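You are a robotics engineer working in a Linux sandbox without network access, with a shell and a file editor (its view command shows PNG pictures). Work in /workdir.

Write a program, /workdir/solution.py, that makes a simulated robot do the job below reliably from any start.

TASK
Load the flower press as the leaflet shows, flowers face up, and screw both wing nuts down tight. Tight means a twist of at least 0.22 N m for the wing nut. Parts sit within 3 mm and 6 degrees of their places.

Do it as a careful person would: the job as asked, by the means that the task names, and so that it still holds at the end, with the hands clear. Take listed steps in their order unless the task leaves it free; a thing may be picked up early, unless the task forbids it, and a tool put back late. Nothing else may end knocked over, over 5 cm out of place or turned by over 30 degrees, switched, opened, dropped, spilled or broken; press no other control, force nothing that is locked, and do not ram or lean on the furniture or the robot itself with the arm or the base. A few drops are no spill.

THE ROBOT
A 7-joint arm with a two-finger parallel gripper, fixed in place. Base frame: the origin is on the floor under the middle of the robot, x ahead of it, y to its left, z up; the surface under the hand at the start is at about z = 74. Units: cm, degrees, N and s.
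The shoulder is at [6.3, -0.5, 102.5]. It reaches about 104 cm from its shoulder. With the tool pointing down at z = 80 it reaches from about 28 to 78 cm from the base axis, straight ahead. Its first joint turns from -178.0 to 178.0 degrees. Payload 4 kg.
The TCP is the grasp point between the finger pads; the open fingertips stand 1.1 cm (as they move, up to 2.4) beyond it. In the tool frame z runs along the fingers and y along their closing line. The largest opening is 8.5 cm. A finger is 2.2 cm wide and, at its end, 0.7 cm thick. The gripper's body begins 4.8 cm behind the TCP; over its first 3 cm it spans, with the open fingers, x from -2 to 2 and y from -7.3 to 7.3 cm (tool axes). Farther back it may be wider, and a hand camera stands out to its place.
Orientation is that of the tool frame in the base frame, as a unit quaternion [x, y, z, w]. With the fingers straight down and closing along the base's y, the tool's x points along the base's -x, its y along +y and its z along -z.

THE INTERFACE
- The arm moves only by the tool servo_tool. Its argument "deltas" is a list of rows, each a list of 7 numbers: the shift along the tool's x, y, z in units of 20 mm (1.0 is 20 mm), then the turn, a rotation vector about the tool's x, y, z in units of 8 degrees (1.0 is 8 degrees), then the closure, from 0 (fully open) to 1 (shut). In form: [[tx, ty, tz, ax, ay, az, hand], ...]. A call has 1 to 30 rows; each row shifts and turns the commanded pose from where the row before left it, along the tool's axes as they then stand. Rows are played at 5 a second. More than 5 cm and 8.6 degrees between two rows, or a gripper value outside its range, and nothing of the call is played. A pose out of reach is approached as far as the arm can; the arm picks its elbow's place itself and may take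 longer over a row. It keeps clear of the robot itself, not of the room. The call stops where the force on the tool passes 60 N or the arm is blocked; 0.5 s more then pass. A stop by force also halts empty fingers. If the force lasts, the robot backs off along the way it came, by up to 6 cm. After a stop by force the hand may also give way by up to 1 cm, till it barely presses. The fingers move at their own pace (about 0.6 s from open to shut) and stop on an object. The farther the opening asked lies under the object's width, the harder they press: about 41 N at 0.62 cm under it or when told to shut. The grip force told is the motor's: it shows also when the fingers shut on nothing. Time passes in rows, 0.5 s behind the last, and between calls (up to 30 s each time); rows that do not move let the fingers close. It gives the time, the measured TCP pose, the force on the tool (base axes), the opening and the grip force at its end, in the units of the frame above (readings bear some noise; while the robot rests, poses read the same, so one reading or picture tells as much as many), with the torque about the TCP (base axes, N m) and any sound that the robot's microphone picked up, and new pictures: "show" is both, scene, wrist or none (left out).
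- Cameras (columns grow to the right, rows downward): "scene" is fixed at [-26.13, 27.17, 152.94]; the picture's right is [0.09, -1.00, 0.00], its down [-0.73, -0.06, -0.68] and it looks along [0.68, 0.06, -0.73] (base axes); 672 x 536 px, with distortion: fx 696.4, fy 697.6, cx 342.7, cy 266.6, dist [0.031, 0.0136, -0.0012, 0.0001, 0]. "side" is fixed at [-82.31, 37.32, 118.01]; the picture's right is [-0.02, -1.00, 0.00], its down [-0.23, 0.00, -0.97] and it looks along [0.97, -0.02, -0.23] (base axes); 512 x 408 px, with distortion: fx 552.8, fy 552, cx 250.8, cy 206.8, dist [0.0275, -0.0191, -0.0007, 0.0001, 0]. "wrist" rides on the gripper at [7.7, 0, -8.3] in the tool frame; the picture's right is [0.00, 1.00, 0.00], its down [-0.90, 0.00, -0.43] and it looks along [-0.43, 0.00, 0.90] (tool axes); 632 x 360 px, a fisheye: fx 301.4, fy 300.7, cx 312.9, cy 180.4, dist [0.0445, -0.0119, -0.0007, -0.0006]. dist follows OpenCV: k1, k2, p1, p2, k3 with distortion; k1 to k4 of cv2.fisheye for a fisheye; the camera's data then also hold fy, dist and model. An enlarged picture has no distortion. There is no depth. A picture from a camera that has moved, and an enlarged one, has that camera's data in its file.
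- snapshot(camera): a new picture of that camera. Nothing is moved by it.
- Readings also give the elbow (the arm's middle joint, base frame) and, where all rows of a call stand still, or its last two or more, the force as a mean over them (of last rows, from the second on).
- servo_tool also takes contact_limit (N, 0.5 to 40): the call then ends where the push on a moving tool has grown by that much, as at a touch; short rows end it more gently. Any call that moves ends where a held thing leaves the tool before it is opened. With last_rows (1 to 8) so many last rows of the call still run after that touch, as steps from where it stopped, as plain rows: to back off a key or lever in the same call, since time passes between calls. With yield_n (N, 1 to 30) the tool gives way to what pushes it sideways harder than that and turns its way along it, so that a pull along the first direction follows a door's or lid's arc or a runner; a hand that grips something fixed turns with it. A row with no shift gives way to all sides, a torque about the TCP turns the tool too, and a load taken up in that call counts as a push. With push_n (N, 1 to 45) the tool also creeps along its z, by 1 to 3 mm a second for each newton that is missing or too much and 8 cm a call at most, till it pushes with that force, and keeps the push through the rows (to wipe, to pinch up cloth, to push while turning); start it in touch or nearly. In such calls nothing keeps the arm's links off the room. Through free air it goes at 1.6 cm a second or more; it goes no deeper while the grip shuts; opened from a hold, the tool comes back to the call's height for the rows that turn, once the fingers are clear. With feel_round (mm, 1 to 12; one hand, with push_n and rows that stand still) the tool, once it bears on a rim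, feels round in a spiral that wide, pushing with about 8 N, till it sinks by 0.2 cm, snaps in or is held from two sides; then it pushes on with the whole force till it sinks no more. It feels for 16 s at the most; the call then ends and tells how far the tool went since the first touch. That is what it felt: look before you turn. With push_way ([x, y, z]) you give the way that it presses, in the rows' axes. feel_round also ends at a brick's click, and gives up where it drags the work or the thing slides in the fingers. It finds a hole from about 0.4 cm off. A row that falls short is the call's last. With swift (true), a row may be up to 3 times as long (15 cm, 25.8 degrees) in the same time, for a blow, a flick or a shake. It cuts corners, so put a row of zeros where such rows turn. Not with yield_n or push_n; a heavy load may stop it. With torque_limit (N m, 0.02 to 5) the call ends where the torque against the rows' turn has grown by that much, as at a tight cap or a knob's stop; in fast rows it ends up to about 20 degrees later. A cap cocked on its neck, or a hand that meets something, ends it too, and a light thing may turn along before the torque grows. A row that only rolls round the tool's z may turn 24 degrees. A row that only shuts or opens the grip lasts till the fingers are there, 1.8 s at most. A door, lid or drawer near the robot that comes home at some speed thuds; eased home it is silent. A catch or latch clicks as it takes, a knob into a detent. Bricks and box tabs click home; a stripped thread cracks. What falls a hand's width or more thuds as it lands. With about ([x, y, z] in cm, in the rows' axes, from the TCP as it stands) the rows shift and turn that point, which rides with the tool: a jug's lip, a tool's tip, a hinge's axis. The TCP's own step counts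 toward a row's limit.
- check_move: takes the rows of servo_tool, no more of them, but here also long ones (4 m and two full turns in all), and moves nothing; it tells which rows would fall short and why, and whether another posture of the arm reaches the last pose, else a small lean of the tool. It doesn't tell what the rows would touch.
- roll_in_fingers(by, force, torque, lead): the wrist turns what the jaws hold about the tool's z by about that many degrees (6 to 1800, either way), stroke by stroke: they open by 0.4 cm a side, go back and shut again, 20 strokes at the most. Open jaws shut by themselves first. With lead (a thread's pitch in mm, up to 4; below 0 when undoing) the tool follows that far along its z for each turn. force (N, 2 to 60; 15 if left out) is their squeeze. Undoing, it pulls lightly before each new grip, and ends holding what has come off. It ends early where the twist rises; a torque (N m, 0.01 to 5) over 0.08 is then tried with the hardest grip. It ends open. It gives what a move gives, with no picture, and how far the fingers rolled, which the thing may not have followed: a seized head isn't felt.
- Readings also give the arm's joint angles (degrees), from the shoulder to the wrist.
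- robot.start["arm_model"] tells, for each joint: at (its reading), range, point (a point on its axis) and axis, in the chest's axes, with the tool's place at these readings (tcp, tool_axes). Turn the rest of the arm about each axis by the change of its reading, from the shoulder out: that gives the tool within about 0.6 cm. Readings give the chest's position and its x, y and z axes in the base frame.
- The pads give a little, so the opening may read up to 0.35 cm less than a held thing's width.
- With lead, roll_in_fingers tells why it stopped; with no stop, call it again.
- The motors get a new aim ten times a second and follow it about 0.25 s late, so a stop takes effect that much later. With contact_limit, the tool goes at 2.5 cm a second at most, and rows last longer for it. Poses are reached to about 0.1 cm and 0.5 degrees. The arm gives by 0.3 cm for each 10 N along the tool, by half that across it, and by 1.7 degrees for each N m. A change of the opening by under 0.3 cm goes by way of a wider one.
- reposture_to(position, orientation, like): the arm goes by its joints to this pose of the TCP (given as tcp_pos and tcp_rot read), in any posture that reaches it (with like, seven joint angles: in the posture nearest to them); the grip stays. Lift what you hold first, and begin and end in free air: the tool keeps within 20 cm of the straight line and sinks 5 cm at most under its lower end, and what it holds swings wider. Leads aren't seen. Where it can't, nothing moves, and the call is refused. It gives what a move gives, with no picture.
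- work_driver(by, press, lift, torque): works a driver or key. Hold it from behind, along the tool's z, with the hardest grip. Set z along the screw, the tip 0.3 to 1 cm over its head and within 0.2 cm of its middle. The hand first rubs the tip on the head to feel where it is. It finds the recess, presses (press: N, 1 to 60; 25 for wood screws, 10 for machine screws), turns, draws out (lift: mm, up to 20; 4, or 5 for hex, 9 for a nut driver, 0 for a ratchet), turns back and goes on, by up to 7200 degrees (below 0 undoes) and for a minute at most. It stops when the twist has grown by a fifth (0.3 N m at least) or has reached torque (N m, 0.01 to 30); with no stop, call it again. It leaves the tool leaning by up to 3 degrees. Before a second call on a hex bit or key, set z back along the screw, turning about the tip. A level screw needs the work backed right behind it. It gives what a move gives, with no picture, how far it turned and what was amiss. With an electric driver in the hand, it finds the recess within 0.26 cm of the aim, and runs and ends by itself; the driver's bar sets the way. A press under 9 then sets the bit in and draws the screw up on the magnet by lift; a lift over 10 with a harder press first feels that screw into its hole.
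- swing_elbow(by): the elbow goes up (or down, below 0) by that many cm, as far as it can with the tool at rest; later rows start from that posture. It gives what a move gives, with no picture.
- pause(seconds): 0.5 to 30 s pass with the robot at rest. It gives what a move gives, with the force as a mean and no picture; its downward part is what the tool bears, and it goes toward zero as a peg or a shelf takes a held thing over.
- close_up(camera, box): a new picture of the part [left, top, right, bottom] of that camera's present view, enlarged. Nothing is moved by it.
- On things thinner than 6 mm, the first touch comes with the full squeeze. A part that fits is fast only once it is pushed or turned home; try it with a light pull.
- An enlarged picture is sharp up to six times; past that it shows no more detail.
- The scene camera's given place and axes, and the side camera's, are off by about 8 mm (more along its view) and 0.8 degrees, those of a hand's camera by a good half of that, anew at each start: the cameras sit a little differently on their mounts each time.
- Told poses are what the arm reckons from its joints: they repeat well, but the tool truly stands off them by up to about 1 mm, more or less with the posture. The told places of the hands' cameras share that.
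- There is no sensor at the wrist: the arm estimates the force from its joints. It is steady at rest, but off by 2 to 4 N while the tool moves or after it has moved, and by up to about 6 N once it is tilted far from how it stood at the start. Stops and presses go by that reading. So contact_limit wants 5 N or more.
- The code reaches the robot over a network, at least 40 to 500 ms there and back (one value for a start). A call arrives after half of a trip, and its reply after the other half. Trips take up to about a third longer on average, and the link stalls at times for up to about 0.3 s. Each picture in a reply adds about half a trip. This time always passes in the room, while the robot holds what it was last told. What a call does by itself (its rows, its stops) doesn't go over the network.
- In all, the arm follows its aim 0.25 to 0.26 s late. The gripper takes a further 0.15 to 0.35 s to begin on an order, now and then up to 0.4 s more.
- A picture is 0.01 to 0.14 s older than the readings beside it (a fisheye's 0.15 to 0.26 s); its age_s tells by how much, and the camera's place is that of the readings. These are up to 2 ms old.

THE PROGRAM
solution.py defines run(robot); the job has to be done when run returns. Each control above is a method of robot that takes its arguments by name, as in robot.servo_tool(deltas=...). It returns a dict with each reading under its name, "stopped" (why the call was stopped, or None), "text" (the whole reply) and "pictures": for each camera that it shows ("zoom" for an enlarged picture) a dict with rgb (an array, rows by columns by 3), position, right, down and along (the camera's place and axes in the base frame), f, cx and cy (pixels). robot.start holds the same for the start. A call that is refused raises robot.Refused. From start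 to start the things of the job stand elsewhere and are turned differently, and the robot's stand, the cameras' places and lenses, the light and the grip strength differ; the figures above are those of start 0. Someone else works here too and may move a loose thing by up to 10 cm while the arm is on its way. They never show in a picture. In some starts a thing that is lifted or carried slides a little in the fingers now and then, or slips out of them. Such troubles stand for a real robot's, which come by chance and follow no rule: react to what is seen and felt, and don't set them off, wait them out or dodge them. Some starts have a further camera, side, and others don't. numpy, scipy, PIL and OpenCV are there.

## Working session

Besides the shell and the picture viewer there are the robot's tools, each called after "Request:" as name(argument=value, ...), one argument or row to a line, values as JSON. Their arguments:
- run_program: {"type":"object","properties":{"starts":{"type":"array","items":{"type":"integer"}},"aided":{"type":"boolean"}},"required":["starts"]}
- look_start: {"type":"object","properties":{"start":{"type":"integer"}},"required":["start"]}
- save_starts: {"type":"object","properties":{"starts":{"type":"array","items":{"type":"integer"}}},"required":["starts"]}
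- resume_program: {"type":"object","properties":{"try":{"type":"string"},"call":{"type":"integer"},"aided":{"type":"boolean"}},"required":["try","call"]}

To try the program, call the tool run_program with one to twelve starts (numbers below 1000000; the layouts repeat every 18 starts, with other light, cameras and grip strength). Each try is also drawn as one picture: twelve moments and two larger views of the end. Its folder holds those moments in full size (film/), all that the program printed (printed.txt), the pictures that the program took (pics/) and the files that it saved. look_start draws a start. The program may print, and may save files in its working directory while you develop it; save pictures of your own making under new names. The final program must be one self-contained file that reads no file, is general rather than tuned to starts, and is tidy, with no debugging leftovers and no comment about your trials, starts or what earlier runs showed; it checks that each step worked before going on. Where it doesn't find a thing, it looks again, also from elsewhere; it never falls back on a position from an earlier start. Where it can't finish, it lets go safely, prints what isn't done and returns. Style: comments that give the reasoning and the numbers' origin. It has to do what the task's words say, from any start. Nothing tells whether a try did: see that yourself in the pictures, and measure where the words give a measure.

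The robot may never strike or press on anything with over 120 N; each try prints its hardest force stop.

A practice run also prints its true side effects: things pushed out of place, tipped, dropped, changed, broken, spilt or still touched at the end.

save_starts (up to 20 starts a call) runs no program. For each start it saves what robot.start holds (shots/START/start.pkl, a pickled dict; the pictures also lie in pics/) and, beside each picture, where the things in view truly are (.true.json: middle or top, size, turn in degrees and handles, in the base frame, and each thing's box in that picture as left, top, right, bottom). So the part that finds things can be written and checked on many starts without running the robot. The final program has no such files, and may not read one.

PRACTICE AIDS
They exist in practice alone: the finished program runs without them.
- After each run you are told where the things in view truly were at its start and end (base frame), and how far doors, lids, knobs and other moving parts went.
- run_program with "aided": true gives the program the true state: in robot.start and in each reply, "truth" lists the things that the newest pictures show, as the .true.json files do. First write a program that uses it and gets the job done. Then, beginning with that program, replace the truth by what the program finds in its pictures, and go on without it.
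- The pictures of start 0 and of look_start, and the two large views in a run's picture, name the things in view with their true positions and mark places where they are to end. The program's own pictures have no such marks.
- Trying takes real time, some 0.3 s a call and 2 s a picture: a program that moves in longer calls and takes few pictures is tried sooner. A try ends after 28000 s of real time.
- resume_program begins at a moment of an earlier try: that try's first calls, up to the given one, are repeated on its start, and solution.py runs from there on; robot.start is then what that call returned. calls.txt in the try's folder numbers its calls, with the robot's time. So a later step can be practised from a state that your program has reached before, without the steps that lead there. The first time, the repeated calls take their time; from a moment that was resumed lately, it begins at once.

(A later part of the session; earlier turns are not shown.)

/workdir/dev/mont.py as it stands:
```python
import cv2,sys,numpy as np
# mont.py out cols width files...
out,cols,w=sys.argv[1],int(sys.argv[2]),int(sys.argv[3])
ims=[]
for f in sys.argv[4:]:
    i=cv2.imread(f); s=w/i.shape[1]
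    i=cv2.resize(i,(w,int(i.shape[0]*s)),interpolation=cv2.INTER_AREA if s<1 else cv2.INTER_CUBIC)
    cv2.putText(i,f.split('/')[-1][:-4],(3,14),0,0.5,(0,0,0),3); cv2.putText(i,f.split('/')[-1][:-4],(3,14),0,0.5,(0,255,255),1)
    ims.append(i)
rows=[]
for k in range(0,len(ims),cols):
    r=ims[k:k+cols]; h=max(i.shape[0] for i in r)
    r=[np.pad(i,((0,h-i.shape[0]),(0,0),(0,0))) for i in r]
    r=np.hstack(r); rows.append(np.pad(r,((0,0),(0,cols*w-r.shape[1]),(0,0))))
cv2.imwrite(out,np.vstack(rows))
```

Request:
run_program(
  starts=[0],
  aided=true,
)

```text
start 0: the program ran to its end; ended at 175 s after 109 calls; force stops 0; side effects: none; picture: runs/003_start0/film.png
truly, at the start (base frame, cm): felt pad middle [17.8, 39.0, 76.2], turned -45.0 degrees; yellow flower card middle [55.3, 12.9, 76.1], turned -45.0 degrees; felt pad middle [23.5, 44.7, 76.2], turned -45.0 degrees; blue flower card middle [49.6, 7.2, 76.1], turned -45.0 degrees; felt pad middle [29.1, 50.3, 76.2], turned -45.0 degrees; pink flower card middle [61.0, 18.5, 76.1], turned -45.0 degrees; felt pad middle [34.8, 56.0, 76.2], turned -45.0 degrees; press lid middle [66.6, 24.2, 76.5], turned -45.0 degrees; rubber buffer middle [23.9, 26.0, 74.9], turned 126.0 degrees; washer middle [37.6, 31.0, 76.2], turned 135.0 degrees; rubber buffer middle [48.9, 22.8, 75.6], turned -49.0 degrees; washer middle [41.6, 27.0, 76.2], turned 135.0 degrees; wing nut middle [34.6, 39.9, 76.1], turned 174.0 degrees; wing nut middle [36.6, 15.7, 76.1], turned -44.0 degrees; press base middle [46.3, 35.7, 78.5], turned -45.0 degrees; press board middle [49.9, 39.2, 75.1], turned -45.0 degrees
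truly, at the end (base frame, cm): felt pad middle [17.8, 39.0, 76.2], turned -45.0 degrees; yellow flower card middle [55.3, 12.9, 76.1], turned -45.0 degrees; felt pad middle [23.5, 44.7, 76.2], turned -45.0 degrees; blue flower card middle [49.6, 7.2, 76.1], turned -45.0 degrees; felt pad middle [29.1, 50.3, 76.2], turned -45.0 degrees; pink flower card middle [61.0, 18.5, 76.1], turned -45.0 degrees; felt pad middle [34.8, 56.0, 76.2], turned -45.0 degrees; press lid middle [66.6, 24.2, 76.5], turned -45.0 degrees; rubber buffer middle [23.9, 26.0, 74.9], turned 126.0 degrees; washer middle [37.6, 31.0, 76.2], turned 135.0 degrees; rubber buffer middle [48.9, 22.8, 75.6], turned -48.0 degrees; washer middle [41.6, 27.0, 76.2], turned 135.0 degrees; wing nut middle [34.6, 39.9, 76.1], turned 174.0 degrees; wing nut middle [36.6, 15.7, 76.1], turned -44.0 degrees; press base middle [46.3, 35.8, 78.5], turned -45.0 degrees; press board middle [49.9, 39.2, 75.1], turned -45.0 degrees
 fall short: row 1 (row 1: joint 4 at its end (1 is at the shoulder); short by 19.5 cm and 0.0 degrees; no clear posture reaches the last pose from here)', 'would fall short': 'row 1 (row 1: joint 4 at its end (1 is at the shoulder); short by 19.5 cm and 0.0 degrees; no clear posture reaches the last pose from here)', 'truth': [{'name': 'felt pad', 'centre': [17.8, 39.0, 76.2], 'size': [15.0, 5.0, 0.4], 'yaw': -45.0, 'tilt': 0, 'foot_top_z': [76.0, 76.4]}, {'name': 'yellow flower card', 'centre': [55.3, 12.9, 76.1], 'size': [15.0, 5.0, 0.3], 'yaw': -45.0, 'tilt': 0, 'foot_top_z': [76.0, 76.3]}, {'name': 'felt pad', 'centre': [23.5, 44.7, 76.2], 'size': [15.0, 5.0, 0.4], 'yaw': -45.0, 'tilt': 0, 'foot_top_z': [76.0, 76.4]}, {'name': 'blue flower card', 'centre': [49.6, 7.2, 76.1], 'size': [15.0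, 5.0, 0.3], 'yaw': -45.0, 'tilt': 0, 'foot_top_z': [76.0, 76.3]}, {'name': 'felt pad', 'centre': [29.1, 50.3, 76.2], 'size': [15.0, 5.0, 0.4], 'yaw': -45.0, 'tilt': 0, 'foot_top_z': [76.0, 76.4]}, {'name': 'pink flower card', 'centre': [61.0, 18.5, 76.1], 'size': [15.0, 5.0, 0.3], 'yaw': -45.0, 'tilt': 0, 'foot_top_z': [76.0, 76.3]}, {'name': 'felt pad', 'centre': [34.8, 56.0, 76.2], 'size': [15.0, 5.0, 0.4], 'yaw': -45.0, 'tilt': 0, 'foot_top_z': [76.0, 76.4]}, {'name': 'press lid', 'centre': [66.6, 24.2, 76.5], 'size': [15.0, 5.0, 1.0], 'yaw': -45.0, 'tilt': 0, 'foot_top_z': [76.0, 77.0]}, {'name': 'rubber buffer', 'centre': [23.9, 26.0, 74.9], 'size': [1.9, 1.9, 0.8], 'yaw': 126.0, 'tilt': 90, 'foot_top_z': [73.6, 76.1]}, {'name': 'washer', 'centre': [37.6, 31.0, 76.2], 'size': [1.9, 1.9, 0.2], 'yaw': 135.0, 'tilt': 0, 'foot_top_z': [76.1, 76.3]}, {'name': 'rubber buffer', 'centre': [48.9, 22.8, 75.6], 'size': [1.9, 1.9, 0.8], 'yaw': -48.0, 'tilt': 0, 'foot_top_z': [75.2, 76.0]}, {'name': 'washer', 'centre': [41.6, 27.0, 76.2], 'size': [1.9, 1.9, 0.2], 'yaw': 135.0, 'tilt': 0, 'foot_top_z': [76.1, 76.3]}, {'name': 'wing nut', 'centre': [34.6, 39.9, 76.1], 'size': [3.4, 1.3, 1.8], 'yaw': 174.0, 'tilt': 0, 'foot_top_z': [75.2, 77.0]}, {'name': 'wing nut', 'centre': [36.6, 15.7, 76.1], 'size': [3.4, 1.3, 1.8], 'yaw': -44.0, 'tilt': 0, 'foot_top_z': [75.2, 77.0]}, {'name': 'press base', 'centre': [46.3, 35.8, 78.5], 'size': [15.0, 5.0, 6.7], 'yaw': -45.0, 'tilt': 0, 'foot_top_z': [75.2, 81.9]}, {'name': 'press board', 'centre': [49.9, 39.2, 75.1], 'size': [70.0, 53.0, 2.3], 'yaw': -45.0, 'tilt': 0, 'foot_top_z': [74.0, 76.3]}], 'pictures': {}}
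real 248.11000776290894
```

```bash
cd /workdir; cut -c1-170 runs/003_start0/printed.txt | grep -v '^move.*None t [0-9][0-9]\.' | head -70; P=runs/003_start0/pics; L=($(ls $P/*zoom.png)); echo ${#L[@]}; python3 dev/mont.py tmp/a.png 5 380 ${L[@]:0:15};  python3 dev/mont.py tmp/b.png 5 400 ${L[@]:14:20}
```

```text
move [39.21 28.63 95.  ] -> [39.21, 28.6, 95.0] rot err [-0.3   0.12 -0.03] F [0.3, 0.8, 0.2] gap 8.51 0.0 None t 2.1
move [24.   45.24 92.3 ] -> [23.97, 45.21, 92.22] rot err [ 0.15 -0.06  0.23] F [-1.2, 0.5, -0.1] gap 8.51 0.1 None t 4.5
move [25.42 43.83 92.3 ] -> [25.44, 43.89, 92.35] rot err [-0.09 -0.21 -0.23] F [-2.0, 0.6, 0.9] gap 8.51 0.0 None t 8.5
gap 8.5 -> 8.51 0.1 [34.97, 24.34, 81.99] [-0.3, 0.3, 1.4] 93.4
gap 6 -> 6.0 0.1 [34.97, 24.34, 81.99] [0.1, 0.2, 1.0] 95.4
gap 4 -> 4.01 0.0 [34.97, 24.35, 81.99] [-0.4, 0.2, 0.9] 97.1
gap 2 -> 1.99 0.0 [34.97, 24.35, 81.99] [-0.6, -0.1, 0.7] 99.0
gap 0 -> 0.0 30.9 [34.97, 24.35, 81.99] [-0.7, -0.1, 1.0] 100.8
touch
move [33.2  22.61 79.  ] -> [33.2, 22.57, 79.09] rot err [-0.11 -0.04  0.23] F [-0.3, 1.3, 2.4] gap 0.0 31.2 None t 102.5
move [33.2  22.61 75.5 ] -> [33.24, 22.57, 77.56] rot err [-0.11 -0.04  0.23] F [-0.7, 1.9, 1.9] gap 0.0 31.1 stopped in row 16: the force on the tool changed by as much 
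  touch 0 [33.24, 22.58, 77.57] [-0.9, 1.6, 1.8] 0.0
move [33.2  22.61 79.  ] -> [33.14, 22.59, 79.02] rot err [-0.11 -0.04 -0.28] F [0.1, 1.5, -1.2] gap 1.27 0.0 None t 109.1
move [33.2  22.61 75.5 ] -> [33.13, 22.6, 77.62] rot err [-0.11 -0.04 -0.28] F [0.5, -0.1, 1.9] gap 1.27 0.0 stopped in row 17: the force on the tool changed by as much a
  touch 1.3 [33.13, 22.6, 77.62] [0.3, -0.9, 1.1] 1.27
move [33.2  22.61 79.  ] -> [33.2, 22.6, 79.02] rot err [0.11 0.04 0.08] F [-0.9, 1.1, -1.3] gap 1.88 0.1 None t 115.8
move [33.2  22.61 75.5 ] -> [33.23, 22.66, 77.6] rot err [ 0.06  0.15 -0.03] F [-0.4, 1.0, 1.8] gap 1.88 0.0 stopped in row 17: the force on the tool changed by as much a
  touch 1.9 [33.23, 22.66, 77.6] [-0.2, 0.7, 2.1] 1.88
move [33.2  22.61 79.  ] -> [33.21, 22.61, 79.02] rot err [0.11 0.04 0.08] F [-0.5, 1.3, 0.3] gap 3.4 0.0 None t 122.5
move [33.2  22.61 75.5 ] -> [33.2, 22.55, 77.5] rot err [ 0.11  0.04 -0.03] F [-1.6, 1.2, 1.3] gap 3.4 0.1 stopped in row 18: the force on the tool changed by as much as 
  touch 3.4 [33.2, 22.56, 77.5] [-1.8, 1.6, 1.4] 3.4
move [33.2  22.61 79.  ] -> [33.12, 22.64, 79.0] rot err [ 0.11  0.04 -0.03] F [0.1, 2.0, -1.0] gap 5.0 0.0 None t 129.5
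move [33.2  22.61 75.5 ] -> [33.12, 22.65, 77.3] rot err [0.06 0.15 0.08] F [-0.9, 0.9, 1.2] gap 5.0 0.0 stopped in row 20: the force on the tool changed by as much as wa
  touch 5 [33.12, 22.66, 77.3] [-1.0, 0.8, 1.1] 5.0
move [33.2  22.61 79.  ] -> [33.26, 22.59, 78.99] rot err [ 0.06  0.15 -0.03] F [-0.4, 0.0, -0.6] gap 6.99 0.1 None t 136.9
move [33.2  22.61 75.5 ] -> [33.23, 22.63, 76.85] rot err [-0.17 -0.19 -0.03] F [1.5, 1.6, 2.5] gap 6.99 0.2 stopped in row 23: the force on the tool changed by as much a
  touch 7 [33.23, 22.64, 76.85] [1.1, 1.6, 2.4] 6.99
move [33.2  22.61 79.  ] -> [33.25, 22.56, 79.0] rot err [ 0.06  0.15 -0.03] F [-0.2, 0.6, -0.6] gap 8.47 0.1 None t 144.8
move [33.2  22.61 75.5 ] -> [33.19, 22.56, 76.3] rot err [0.11 0.04 0.08] F [-0.4, 1.4, 1.9] gap 8.51 0.3 stopped in row 30: the force on the tool changed by as much as w
  touch 8.5 [33.18, 22.58, 76.3] [0.3, 1.8, 1.5] 8.51
small
move [37.79 27.21 85.  ] -> [37.87, 27.16, 84.94] rot err [0.11 0.04 0.08] F [-0.6, 1.4, -0.3] gap 8.47 0.1 None t 154.6
[0.05, 0, 0] [-0.01 -0.01 -0.01] [37.88, 27.16, 84.95] [-0.382, 0.924, -0.001, 0.0]
[0.05, 0, 0] [0.1  0.08 0.03] [37.75, 27.15, 84.92] [-0.382, 0.924, -0.001, 0.0]
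[0.05, 0, 0] [-0.    0.    0.01] [37.75, 27.15, 84.91] [-0.383, 0.924, -0.001, 0.0]
[0.05, 0, 0] [ 0.05  0.05 -0.03] [37.68, 27.15, 84.94] [-0.382, 0.924, -0.001, -0.001]
[-0.05, 0, 0] [-0.06 -0.09  0.02] [37.79, 27.13, 84.92] [-0.382, 0.924, -0.001, -0.001]
[-0.05, 0, 0] [-0.01  0.01 -0.01] [37.79, 27.14, 84.93] [-0.382, 0.924, -0.001, -0.001]
[-0.05, 0, 0] [-0.    0.    0.01] [37.79, 27.14, 84.92] [-0.382, 0.924, -0.001, -0.001]
[-0.05, 0, 0] [-0.13  0.03 -0.  ] [37.86, 27.25, 84.92] [-0.382, 0.924, -0.001, -0.001]
[0, 0.05, 0] [ 0.   -0.   -0.01] [37.86, 27.25, 84.93] [-0.382, 0.924, -0.001, -0.001]
[0, 0.05, 0] [0.07 0.06 0.  ] [37.77, 27.24, 84.93] [-0.382, 0.924, -0.001, -0.001]
[0, 0.05, 0] [-0.06  0.08  0.01] [37.76, 27.34, 84.92] [-0.383, 0.924, -0.001, 0.0]
[0, 0, 0.05] [ 0.   -0.   -0.01] [37.76, 27.34, 84.93] [-0.382, 0.924, -0.001, 0.0]
[0, 0, 0.05] [-0.01  0.01  0.12] [37.76, 27.35, 84.81] [-0.382, 0.924, -0.001, 0.0]
[0, 0, 0.05] [ 0.   -0.   -0.01] [37.76, 27.35, 84.82] [-0.382, 0.924, -0.001, 0.0]
[0, 0, 0] [0. 0. 0.] [37.76, 27.35, 84.82] [-0.382, 0.924, -0.001, 0.0]
[0, 0, 0] [0. 0. 0.] [37.76, 27.35, 84.82] [-0.382, 0.924, -0.001, 0.0]
{'stopped': None, 'text': 'would fall short: row 1 (row 1: joint 4 at its end (1 is at the shoulder); short by 19.5 cm and 0.0 degrees; no clear posture reaches the last 
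real 248.11000776290894
34
```

View /workdir/tmp/a.png

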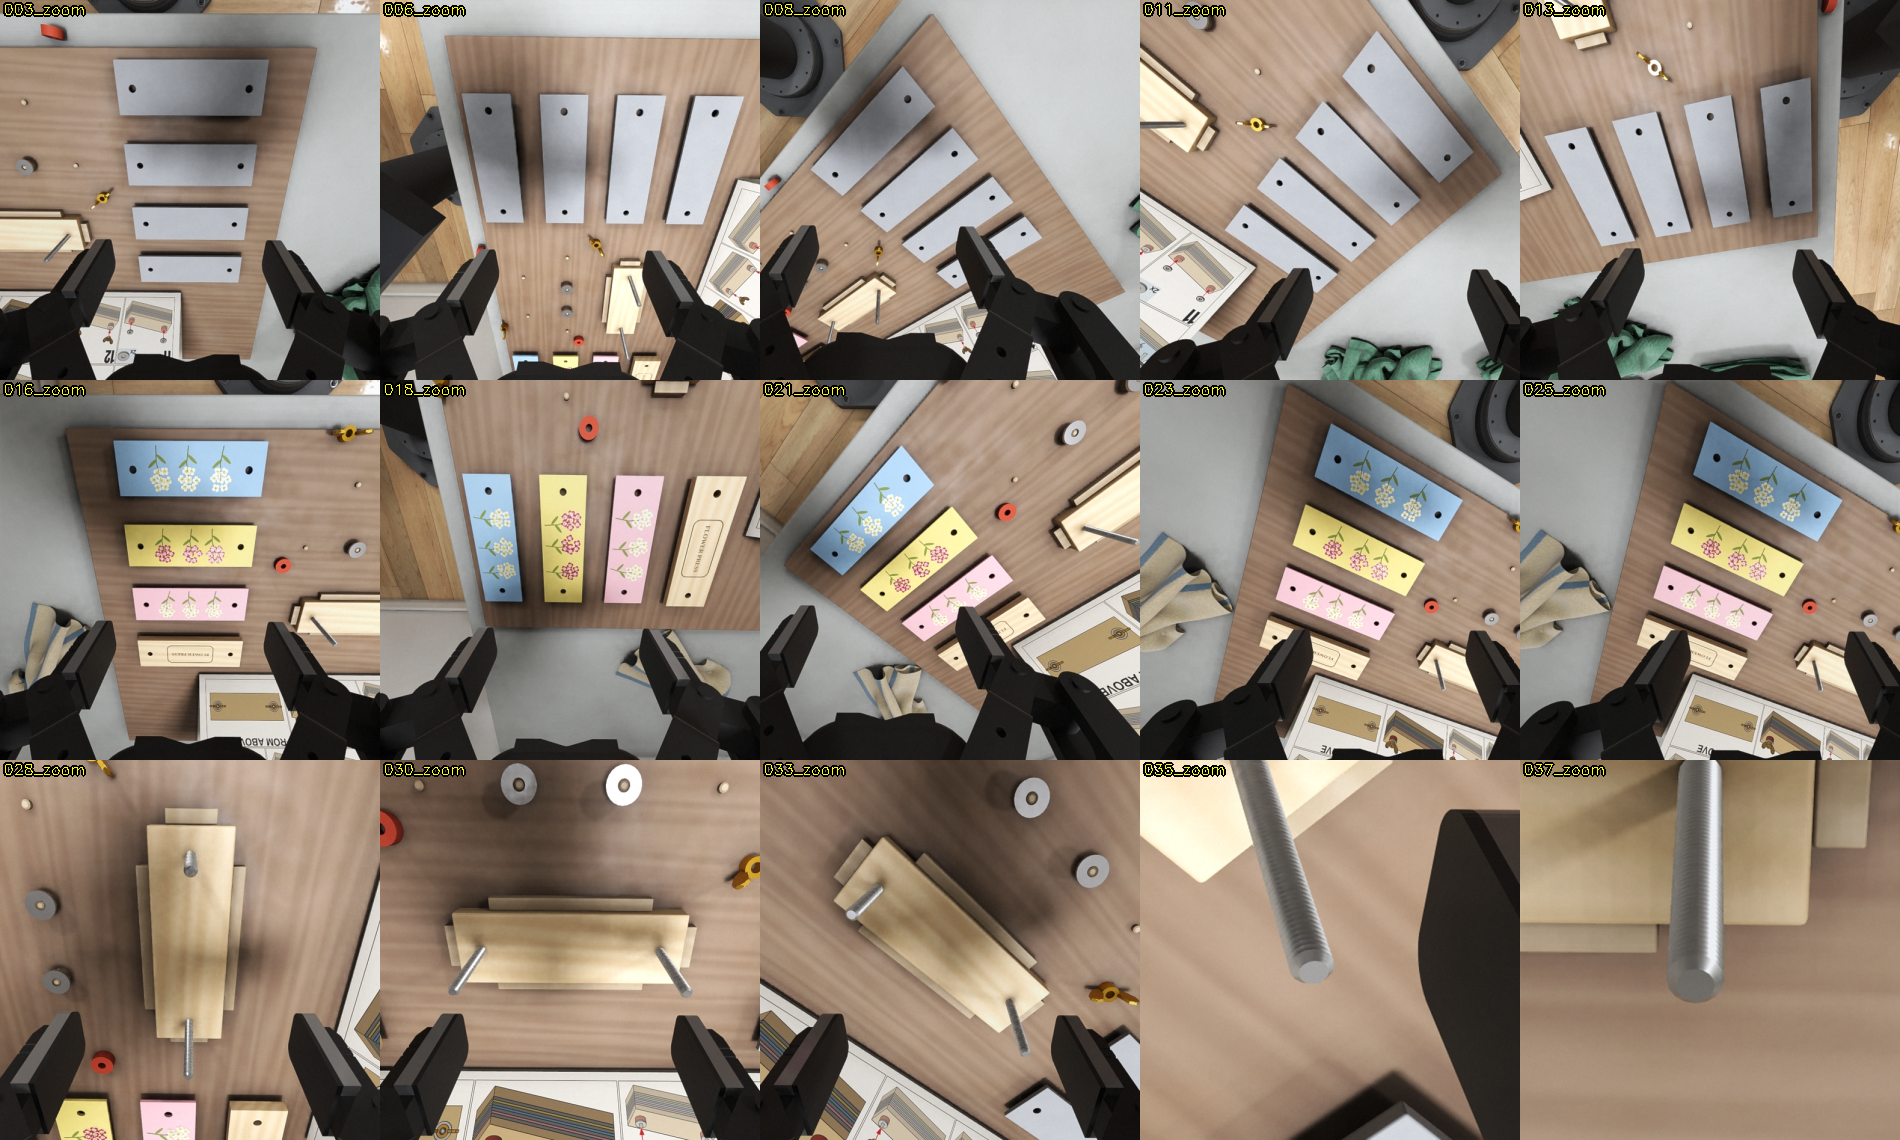

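View /workdir/tmp/b.png

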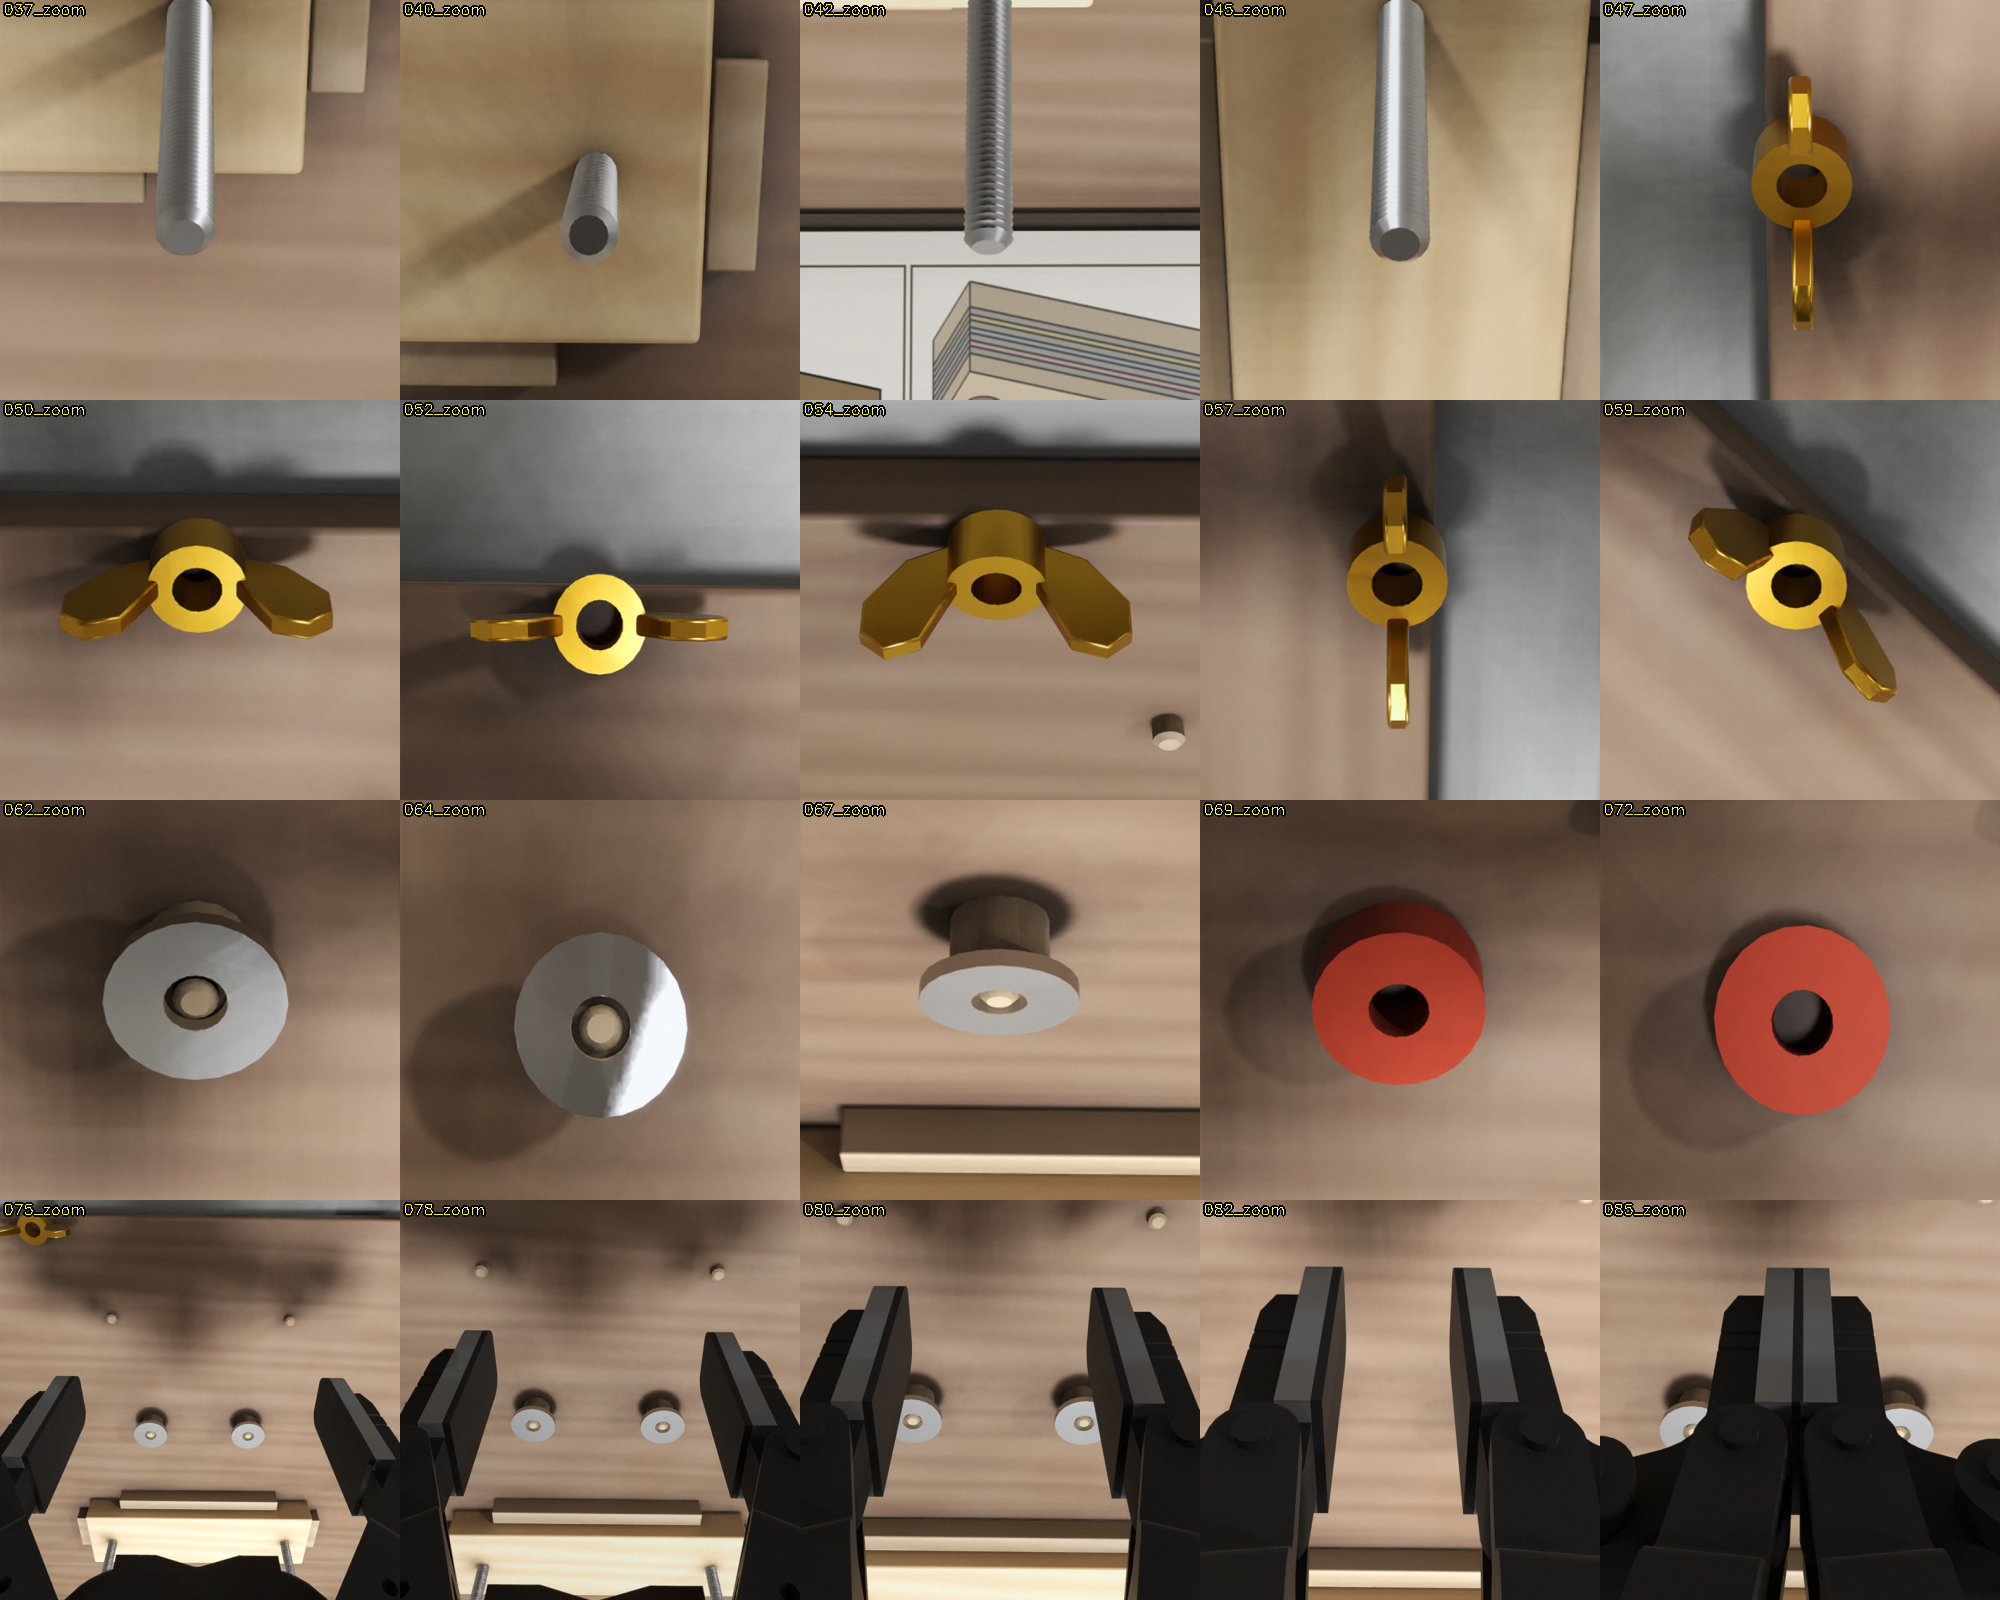

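```bash
cd /workdir
python3 - <<'E'
import pickle,numpy as np
from scipy.spatial.transform import Rotation as Rot
np.set_printoptions(precision=3,suppress=True,linewidth=150)
for i in range(0,18,2):
    d=pickle.load(open(f'shots/{i}/start.pkl','rb')); p=d['pictures']['wrist']
    R=Rot.from_quat(d['tcp_rot']).as_matrix()
    print(i,R.T@(p['position']-d['tcp_pos']),R.T@p['along'],R.T@p['right'],p['f'],p['cx'],p['cy'],p['dist'])
L=pickle.load(open('runs/003_start0/log.pkl','rb'))
for tag,r in L[:16]:
    p=r['pictures']['zoom'];d=r['state']
    R=Rot.from_quat(d['tcp_rot']).as_matrix()
    print(tag,R.T@(p['position']-d['tcp_pos']),R.T@p['along'],d['joint angles'],str(d['stopped'])[:60])
print(L[9][1]['state']['text'])
E
```

```text
0 [ 7.72 -0.09 -8.25] [-0.429 -0.001  0.903] [-0.     1.     0.001] 301.4 312.9 180.4 [ 0.044 -0.012 -0.001 -0.001]
2 [ 7.65  0.08 -8.26] [-0.429  0.001  0.903] [-0.     1.    -0.001] 301.4 312.9 180.4 [ 0.044 -0.012 -0.001 -0.001]
4 [ 7.75   0.031 -8.27 ] [-0.43  -0.     0.903] [0.001 1.    0.001] 301.4 312.9 180.4 [ 0.044 -0.012 -0.001 -0.001]
6 [ 7.76   0.026 -8.27 ] [-0.429  0.001  0.903] [-0.     1.    -0.001] 301.4 312.9 180.4 [ 0.044 -0.012 -0.001 -0.001]
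8 [ 7.614  0.04  -8.235] [-0.429  0.001  0.903] [ 0.001  1.    -0.001] 301.4 312.9 180.4 [ 0.044 -0.012 -0.001 -0.001]
10 [ 7.787 -0.014 -8.274] [-0.432 -0.001  0.902] [-0.002  1.    -0.   ] 301.4 312.9 180.4 [ 0.044 -0.012 -0.001 -0.001]
12 [ 7.74  0.04 -8.27] [-0.429 -0.001  0.903] [-0.  1.  0.] 301.4 312.9 180.4 [ 0.044 -0.012 -0.001 -0.001]
14 [ 7.75   0.039 -8.21 ] [-0.429 -0.     0.903] [-0.002  1.    -0.001] 301.4 312.9 180.4 [ 0.044 -0.012 -0.001 -0.001]
16 [ 7.77  -0.079 -8.27 ] [-0.43   0.     0.903] [-0.001  1.    -0.001] 301.4 312.9 180.4 [ 0.044 -0.012 -0.001 -0.001]
cal [ 7.762 -0.059 -8.258] [-0.43  -0.     0.903] [52.0, 33.2, -26.0, 88.5, 16.1, 62.0, 142.9] None
cal [ 7.663 -0.07  -8.239] [-0.43  -0.001  0.903] [64.6, 29.7, -2.3, 90.4, 1.6, 59.9, 67.8] None
cal [ 7.74  -0.065 -8.25 ] [-0.43  -0.     0.903] [59.0, 27.6, -15.4, 100.0, 8.8, 53.5, 102.0] None
cal [ 7.758  0.044 -8.281] [-0.43  -0.001  0.903] [48.4, 36.6, -42.1, 84.9, 25.2, 68.3, 175.6] None
cal [ 7.671  0.081 -8.311] [-0.43   0.002  0.903] [37.2, 82.4, -117.5, 87.4, 82.9, 117.6, 175.4] None
cal [ 7.742 -0.038 -8.294] [-0.429  0.     0.903] [-19.2, 73.0, -101.6, 81.4, 74.5, 103.5, 159.1] None
cal [ 7.649 -0.069 -8.269] [-0.431 -0.001  0.902] [-20.9, 63.7, -86.1, 78.4, 63.3, 92.0, 78.3] None
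cal [ 7.66  -0.08  -8.266] [-0.43   0.     0.903] [-27.9, 68.2, -94.5, 91.5, 68.3, 93.3, 114.5] None
cal [ 7.762  0.037 -8.313] [-0.429 -0.001  0.903] [-15.6, 81.4, -117.3, 87.5, 81.3, 117.4, 175.2] None
cal [ 7.75  -0.022 -8.267] [-0.431  0.002  0.902] [-15.8, 81.3, -117.3, 88.3, 81.4, 117.2, 175.2] None
base [ 7.641 -0.083 -8.249] [-0.43   0.     0.903] [8.3, 67.6, -80.6, 80.5, 66.0, 85.3, 49.3] None
base [ 7.765 -0.03  -8.256] [-0.431 -0.     0.903] [7.8, 74.3, -91.1, 80.9, 74.7, 93.3, 135.7] None
base [ 7.781  0.025 -8.273] [-0.431 -0.     0.902] [10.3, 86.2, -109.1, 81.2, 89.0, 109.1, 175.5] None
stud [ 7.77   0.012 -8.254] [-0.43   0.001  0.903] [10.3, 86.1, -109.0, 81.2, 88.9, 109.1, 175.5] None
stud [ 7.74  -0.026 -8.262] [-0.429 -0.     0.903] [14.5, 78.3, -95.2, 81.5, 79.2, 97.0, 127.8] None
stud [ 7.768 -0.04  -8.272] [-0.429 -0.     0.903] [20.4, 79.1, -93.7, 66.4, 81.6, 97.9, 137.3] None
clock: 32.3
tcp_pos: [51.88, 14.28, 93.41]
tcp_rot: [-0.586, 0.81, -0.002, 0.002]
contact_force: [-0.5, 0.3, 0.0]
torque: [0.0, -0.1, -0.06]
finger_gap: 8.51
grip_force: 0.0
joint angles: [-15.8, 81.3, -117.3, 88.3, 81.4, 117.2, 175.2]
elbow: [45.5, -12.7, 109.41]
out of reach, approached as far as the arm can: row 1 (row 1: joint 6, 7 at its end (1 is at the shoulder); short by 0.6 cm and 8.0 degrees)
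joints allow a turn about the tool's z of: [360.0, 0.0]
chest position: [-0.0, 0.0, 102.47]
chest axes: [[1.0, 0.0, 0.0], [0.0, 1.0, 0.0], [0.0, 0.0, 1.0]]
```

```bash
cd /workdir; cat > dev/ba0.py <<'E'
import pickle,numpy as np,cv2
from scipy.spatial.transform import Rotation as Rot
from scipy.optimize import least_squares
np.set_printoptions(precision=3,suppress=True,linewidth=150)
L=pickle.load(open('runs/003_start0/log.pkl','rb'))
a=np.radians(-45); B=np.array([[np.cos(a),-np.sin(a),0],[np.sin(a),np.cos(a),0],[0,0,1]]); o=B@[7.5,58,0]
W=lambda u,v,z:o+B@[u,v,z]
H=[W(cu+d,v,76.4 if cu<0 else (77 if v>0 else 76.3)) for cu in(-22.5,22.5) for v in(-17.8,-9.8,-1.8,6.2) for d in(-6,6)]
c_,s_=np.cos(np.radians(25.44)),np.sin(np.radians(25.44))
CM=np.array([[0,1,0],[-c_,0,-s_],[-s_,0,c_]]).T
def cam(r,mode):
    p=r['pictures']['zoom']
    if mode==0: return np.column_stack([p['right'],p['down'],p['along']]),p['position']
    R=Rot.from_quat(r['state']['tcp_rot']).as_matrix()
    return (R@CM if mode==1 else np.column_stack([p['right'],p['down'],p['along']])), r['state']['tcp_pos']+R@[7.7,0,-8.27]
def proj(r,X,m=np.zeros(6),mode=0):
    p=r['pictures']['zoom']; R,c=cam(r,mode); c=c+R@m[:3]; R=R@Rot.from_rotvec(m[3:6]).as_matrix()
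    q=(X-c)@R; return q[...,:2]/q[...,2:]*p['f']+[p['cx'],p['cy']]
obs=[];rad=[]
for k,(tag,r) in enumerate(L):
    if tag!='cal': continue
    g=r['pictures']['zoom']['rgb'].astype(np.float32).sum(2)
    for j,h in enumerate(H):
        uv=proj(r,h); x,y=uv.round().astype(int)
        if not(30<x<600 and 30<y<600): continue
        w=g[y-25:y+26,x-25:x+26]; bg=np.median(w)
        if bg<200: continue
        n,lab,st,ce=cv2.connectedComponentsWithStats((w<bg*.5).astype(np.uint8))
        c=[i for i in range(1,n) if st[i,4]>25 and st[i,0]>0 and st[i,1]>0 and st[i,0]+st[i,2]<51 and st[i,1]+st[i,3]<51]
        if len(c)!=1: continue
        m=cv2.dilate((lab==c[0]).astype(np.uint8),np.ones((5,5)))>0
        wt=np.clip((bg*.9-w)/(bg*.4),0,1)*m; yy,xx=np.mgrid[-25:26,-25:26]
        obs.append((k,j,np.array([x+(wt*xx).sum()/wt.sum(),y+(wt*yy).sum()/wt.sum()])))
print(len(obs))
if __name__=='__main__':
 for mode in (0,1,2):
  for free in (0,1):
    def res(x):
        X=np.array(H)+(x[6:].reshape(-1,3)*[1,1,0] if free else 0)
        return np.concatenate([proj(L[k][1],X[j],x[:6],mode)-uv for k,j,uv in obs])
    s=least_squares(res,np.zeros(54),loss='soft_l1',f_scale=.5)
    e=res(s.x).reshape(-1,2)
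    print(mode,free,s.x[:3],np.degrees(s.x[3:6]),'rms',np.sqrt((e**2).mean()),np.median(abs(e)))
    if free: print((s.x[6:].reshape(-1,3)@B)[:,:2].T)
    if mode==0:
        for k in range(10): print('  ',k,e[[o[0]==k for o in obs]].mean(0),e[[o[0]==k for o in obs]].std(0),L[k][1]['pictures']['zoom']['f'])
E
python3 dev/ba0.py
```

```text
78
0 0 [ 0.131  0.231 -0.613] [ 0.068 -0.093 -0.532] rms 1.1402395562005188 0.6504036632355152
   0 [-0.003  0.84 ] [0.533 1.113] 355.9
   1 [ 1.203 -0.592] [1.156 0.882] 347.3
   2 [ 0.721 -0.119] [0.76  0.563] 331.8
   3 [-0.293  1.08 ] [0.835 1.132] 373.5
   4 [-1.231 -0.697] [1.395 0.828] 359.2
   5 [-0.369  0.699] [0.57  1.142] 358.3
   6 [ 0.814 -0.628] [1.2   0.847] 345.0
   7 [ 0.243 -0.509] [0.736 0.583] 332.7
   8 [-0.656 -0.059] [0.635 1.042] 369.7
   9 [-0.184  0.456] [0.626 1.013] 372.0
0 1 [ 0.038 -0.026 -0.362] [-0.276  0.079 -0.497] rms 0.1949445079014895 0.1413822880503801
[[ 0.131 -0.088  0.119 -0.1    0.108 -0.114  0.09  -0.129  0.118 -0.116  0.104 -0.13   0.085 -0.141  0.075 -0.158]
 [-0.126 -0.099 -0.138 -0.112 -0.142 -0.123 -0.157 -0.138 -0.094 -0.076 -0.108 -0.094 -0.122 -0.102 -0.132 -0.114]]
   0 [ 0.066 -0.035] [0.043 0.074] 355.9
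   1 [-0.053  0.125] [0.112 0.061] 347.3
   2 [0.025 0.208] [0.03 0.07] 331.8
   3 [0.154 0.295] [0.074 0.07 ] 373.5
   4 [ 0.082 -0.228] [0.122 0.05 ] 359.2
   5 [-0.026  0.144] [0.096 0.125] 358.3
   6 [-0.024 -0.187] [0.087 0.039] 345.0
   7 [-0.031 -0.149] [0.047 0.057] 332.7
   8 [-0.387 -0.338] [0.154 0.053] 369.7
   9 [0.101 0.17 ] [0.055 0.069] 372.0
1 0 [ 0.143  0.133 -0.536] [-0.099 -0.169 -0.487] rms 0.9030290319253189 0.6805277823871165
1 1 [ 0.072  0.034 -0.411] [-0.275  0.017 -0.528] rms 0.3274048043300866 0.17240463162558228
[[ 0.104 -0.086  0.088 -0.101  0.072 -0.118  0.049 -0.135  0.072 -0.13   0.057 -0.147  0.035 -0.16   0.02  -0.178]
 [-0.042 -0.006 -0.032  0.002 -0.015  0.013 -0.006  0.023 -0.025 -0.001 -0.022  0.002 -0.019  0.012 -0.012  0.018]]
2 0 [ 0.115  0.161 -0.55 ] [-0.029 -0.116 -0.476] rms 0.8733432814216436 0.704370879624733
2 1 [ 0.074  0.011 -0.345] [-0.253 -0.041 -0.362] rms 0.20892060078335933 0.14287475230253222
[[ 0.102 -0.117  0.116 -0.104  0.13  -0.094  0.136 -0.089  0.068 -0.17   0.079 -0.158  0.084 -0.146  0.098 -0.136]
 [-0.023 -0.027 -0.036 -0.042 -0.042 -0.057 -0.059 -0.075 -0.012 -0.027 -0.028 -0.047 -0.047 -0.059 -0.063 -0.075]]
```

```bash
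cd /workdir; python3 - <<'E'
import pickle,numpy as np
from scipy.spatial.transform import Rotation as Rot
np.set_printoptions(precision=3,suppress=True,linewidth=150)
L=pickle.load(open('runs/003_start0/log.pkl','rb'))
A=[];b=[];Cs=[]
for tag,r in L:
    p=r['pictures']['zoom'];d=r['state']
    R=Rot.from_quat(d['tcp_rot']).as_matrix()
    A.append(np.hstack([R,np.eye(3)])); b.append(p['position']-d['tcp_pos'])
    Cs.append(R.T@np.column_stack([p['right'],p['down'],p['along']]))
x=np.linalg.lstsq(np.vstack(A),np.concatenate(b),rcond=None)[0]; print(x)
print((np.vstack(A)@x-np.concatenate(b)).reshape(-1,3).T)
C=np.mean(Cs,0); print(C.round(5), np.degrees(np.arctan2(-C[0,2],C[2,2])))
for i in range(0,18):
    d=pickle.load(open(f'shots/{i}/start.pkl','rb')); p=d['pictures']['wrist']
    R=Rot.from_quat(d['tcp_rot']).as_matrix()
    print(i,(p['position']-d['tcp_pos'])-R@x[:3],end=' ')
E
```

```text
[ 7.684 -0.006 -8.299 -0.028 -0.074 -0.025]
[[-0.011  0.002  0.028  0.022  0.052 -0.01  -0.009 -0.052  0.037 -0.023 -0.004  0.012  0.006 -0.007 -0.003  0.007 -0.011 -0.013 -0.007 -0.01  -0.009
   0.006 -0.036  0.001  0.038  0.01   0.006  0.026 -0.02  -0.006 -0.006 -0.006 -0.006 -0.006]
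 [ 0.019 -0.014 -0.015  0.    -0.037 -0.011 -0.005 -0.    -0.014 -0.007  0.011  0.     0.022  0.011 -0.02   0.01   0.003 -0.01  -0.005  0.007  0.
   0.009 -0.023 -0.026 -0.012  0.022 -0.016  0.004 -0.008  0.015  0.015  0.025  0.025  0.025]
 [ 0.015  0.035  0.024 -0.007 -0.037 -0.02   0.005  0.008 -0.039  0.007  0.024  0.018  0.001  0.02   0.011  0.001 -0.009  0.01  -0.01  -0.025 -0.
  -0.006  0.001  0.015  0.021  0.018  0.023  0.004 -0.006 -0.02  -0.02  -0.02  -0.02  -0.02 ]]
[[-0.    -0.903 -0.43 ]
 [ 1.    -0.001  0.   ]
 [-0.001 -0.43   0.903]] 25.450307999256662
0 [-0.036 -0.084 -0.049] 1 [ 0.094  0.026 -0.019] 2 [ 0.034  0.086 -0.039] 3 [-0.066 -0.024 -0.049] 4 [-0.066  0.037 -0.028] 5 [-0.096 -0.044 -0.029] 6 [-0.076  0.032 -0.029] 7 [ 0.034 -0.055 -0.049] 8 [ 0.071  0.046 -0.063] 9 [ 0.074  0.002 -0.029] 10 [-0.103 -0.008 -0.024] 11 [-0.036 -0.084 -0.039] 12 [-0.056  0.046 -0.029] 13 [ 0.054  0.005 -0.049] 14 [-0.066  0.045 -0.089] 15 [-0.043 -0.044 -0.024] 16 [-0.086 -0.073 -0.028] 17 [ 0.014  0.066 -0.039] 
```

```bash
cd /workdir
P=runs/003_start0/pics; python3 - <<'E'
import cv2,numpy as np
a=cv2.imread('runs/003_start0/pics/054_zoom.png')[140:440,70:550]
a=cv2.resize(a,None,fx=3,fy=3,interpolation=cv2.INTER_CUBIC)
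for x in range(100,550,50): cv2.putText(a,str(x),((x-70)*3,15),0,.5,(255,255,255)); cv2.line(a,((x-70)*3+1,0),((x-70)*3+1,900),(255,255,255),1)
for y in range(150,440,50): cv2.putText(a,str(y),(0,(y-140)*3),0,.5,(255,255,255)); cv2.line(a,(0,(y-140)*3+1),(1440,(y-140)*3+1),(255,255,255),1)
cv2.imwrite('tmp/a.png',a)
E
```

```text
(no output)
```

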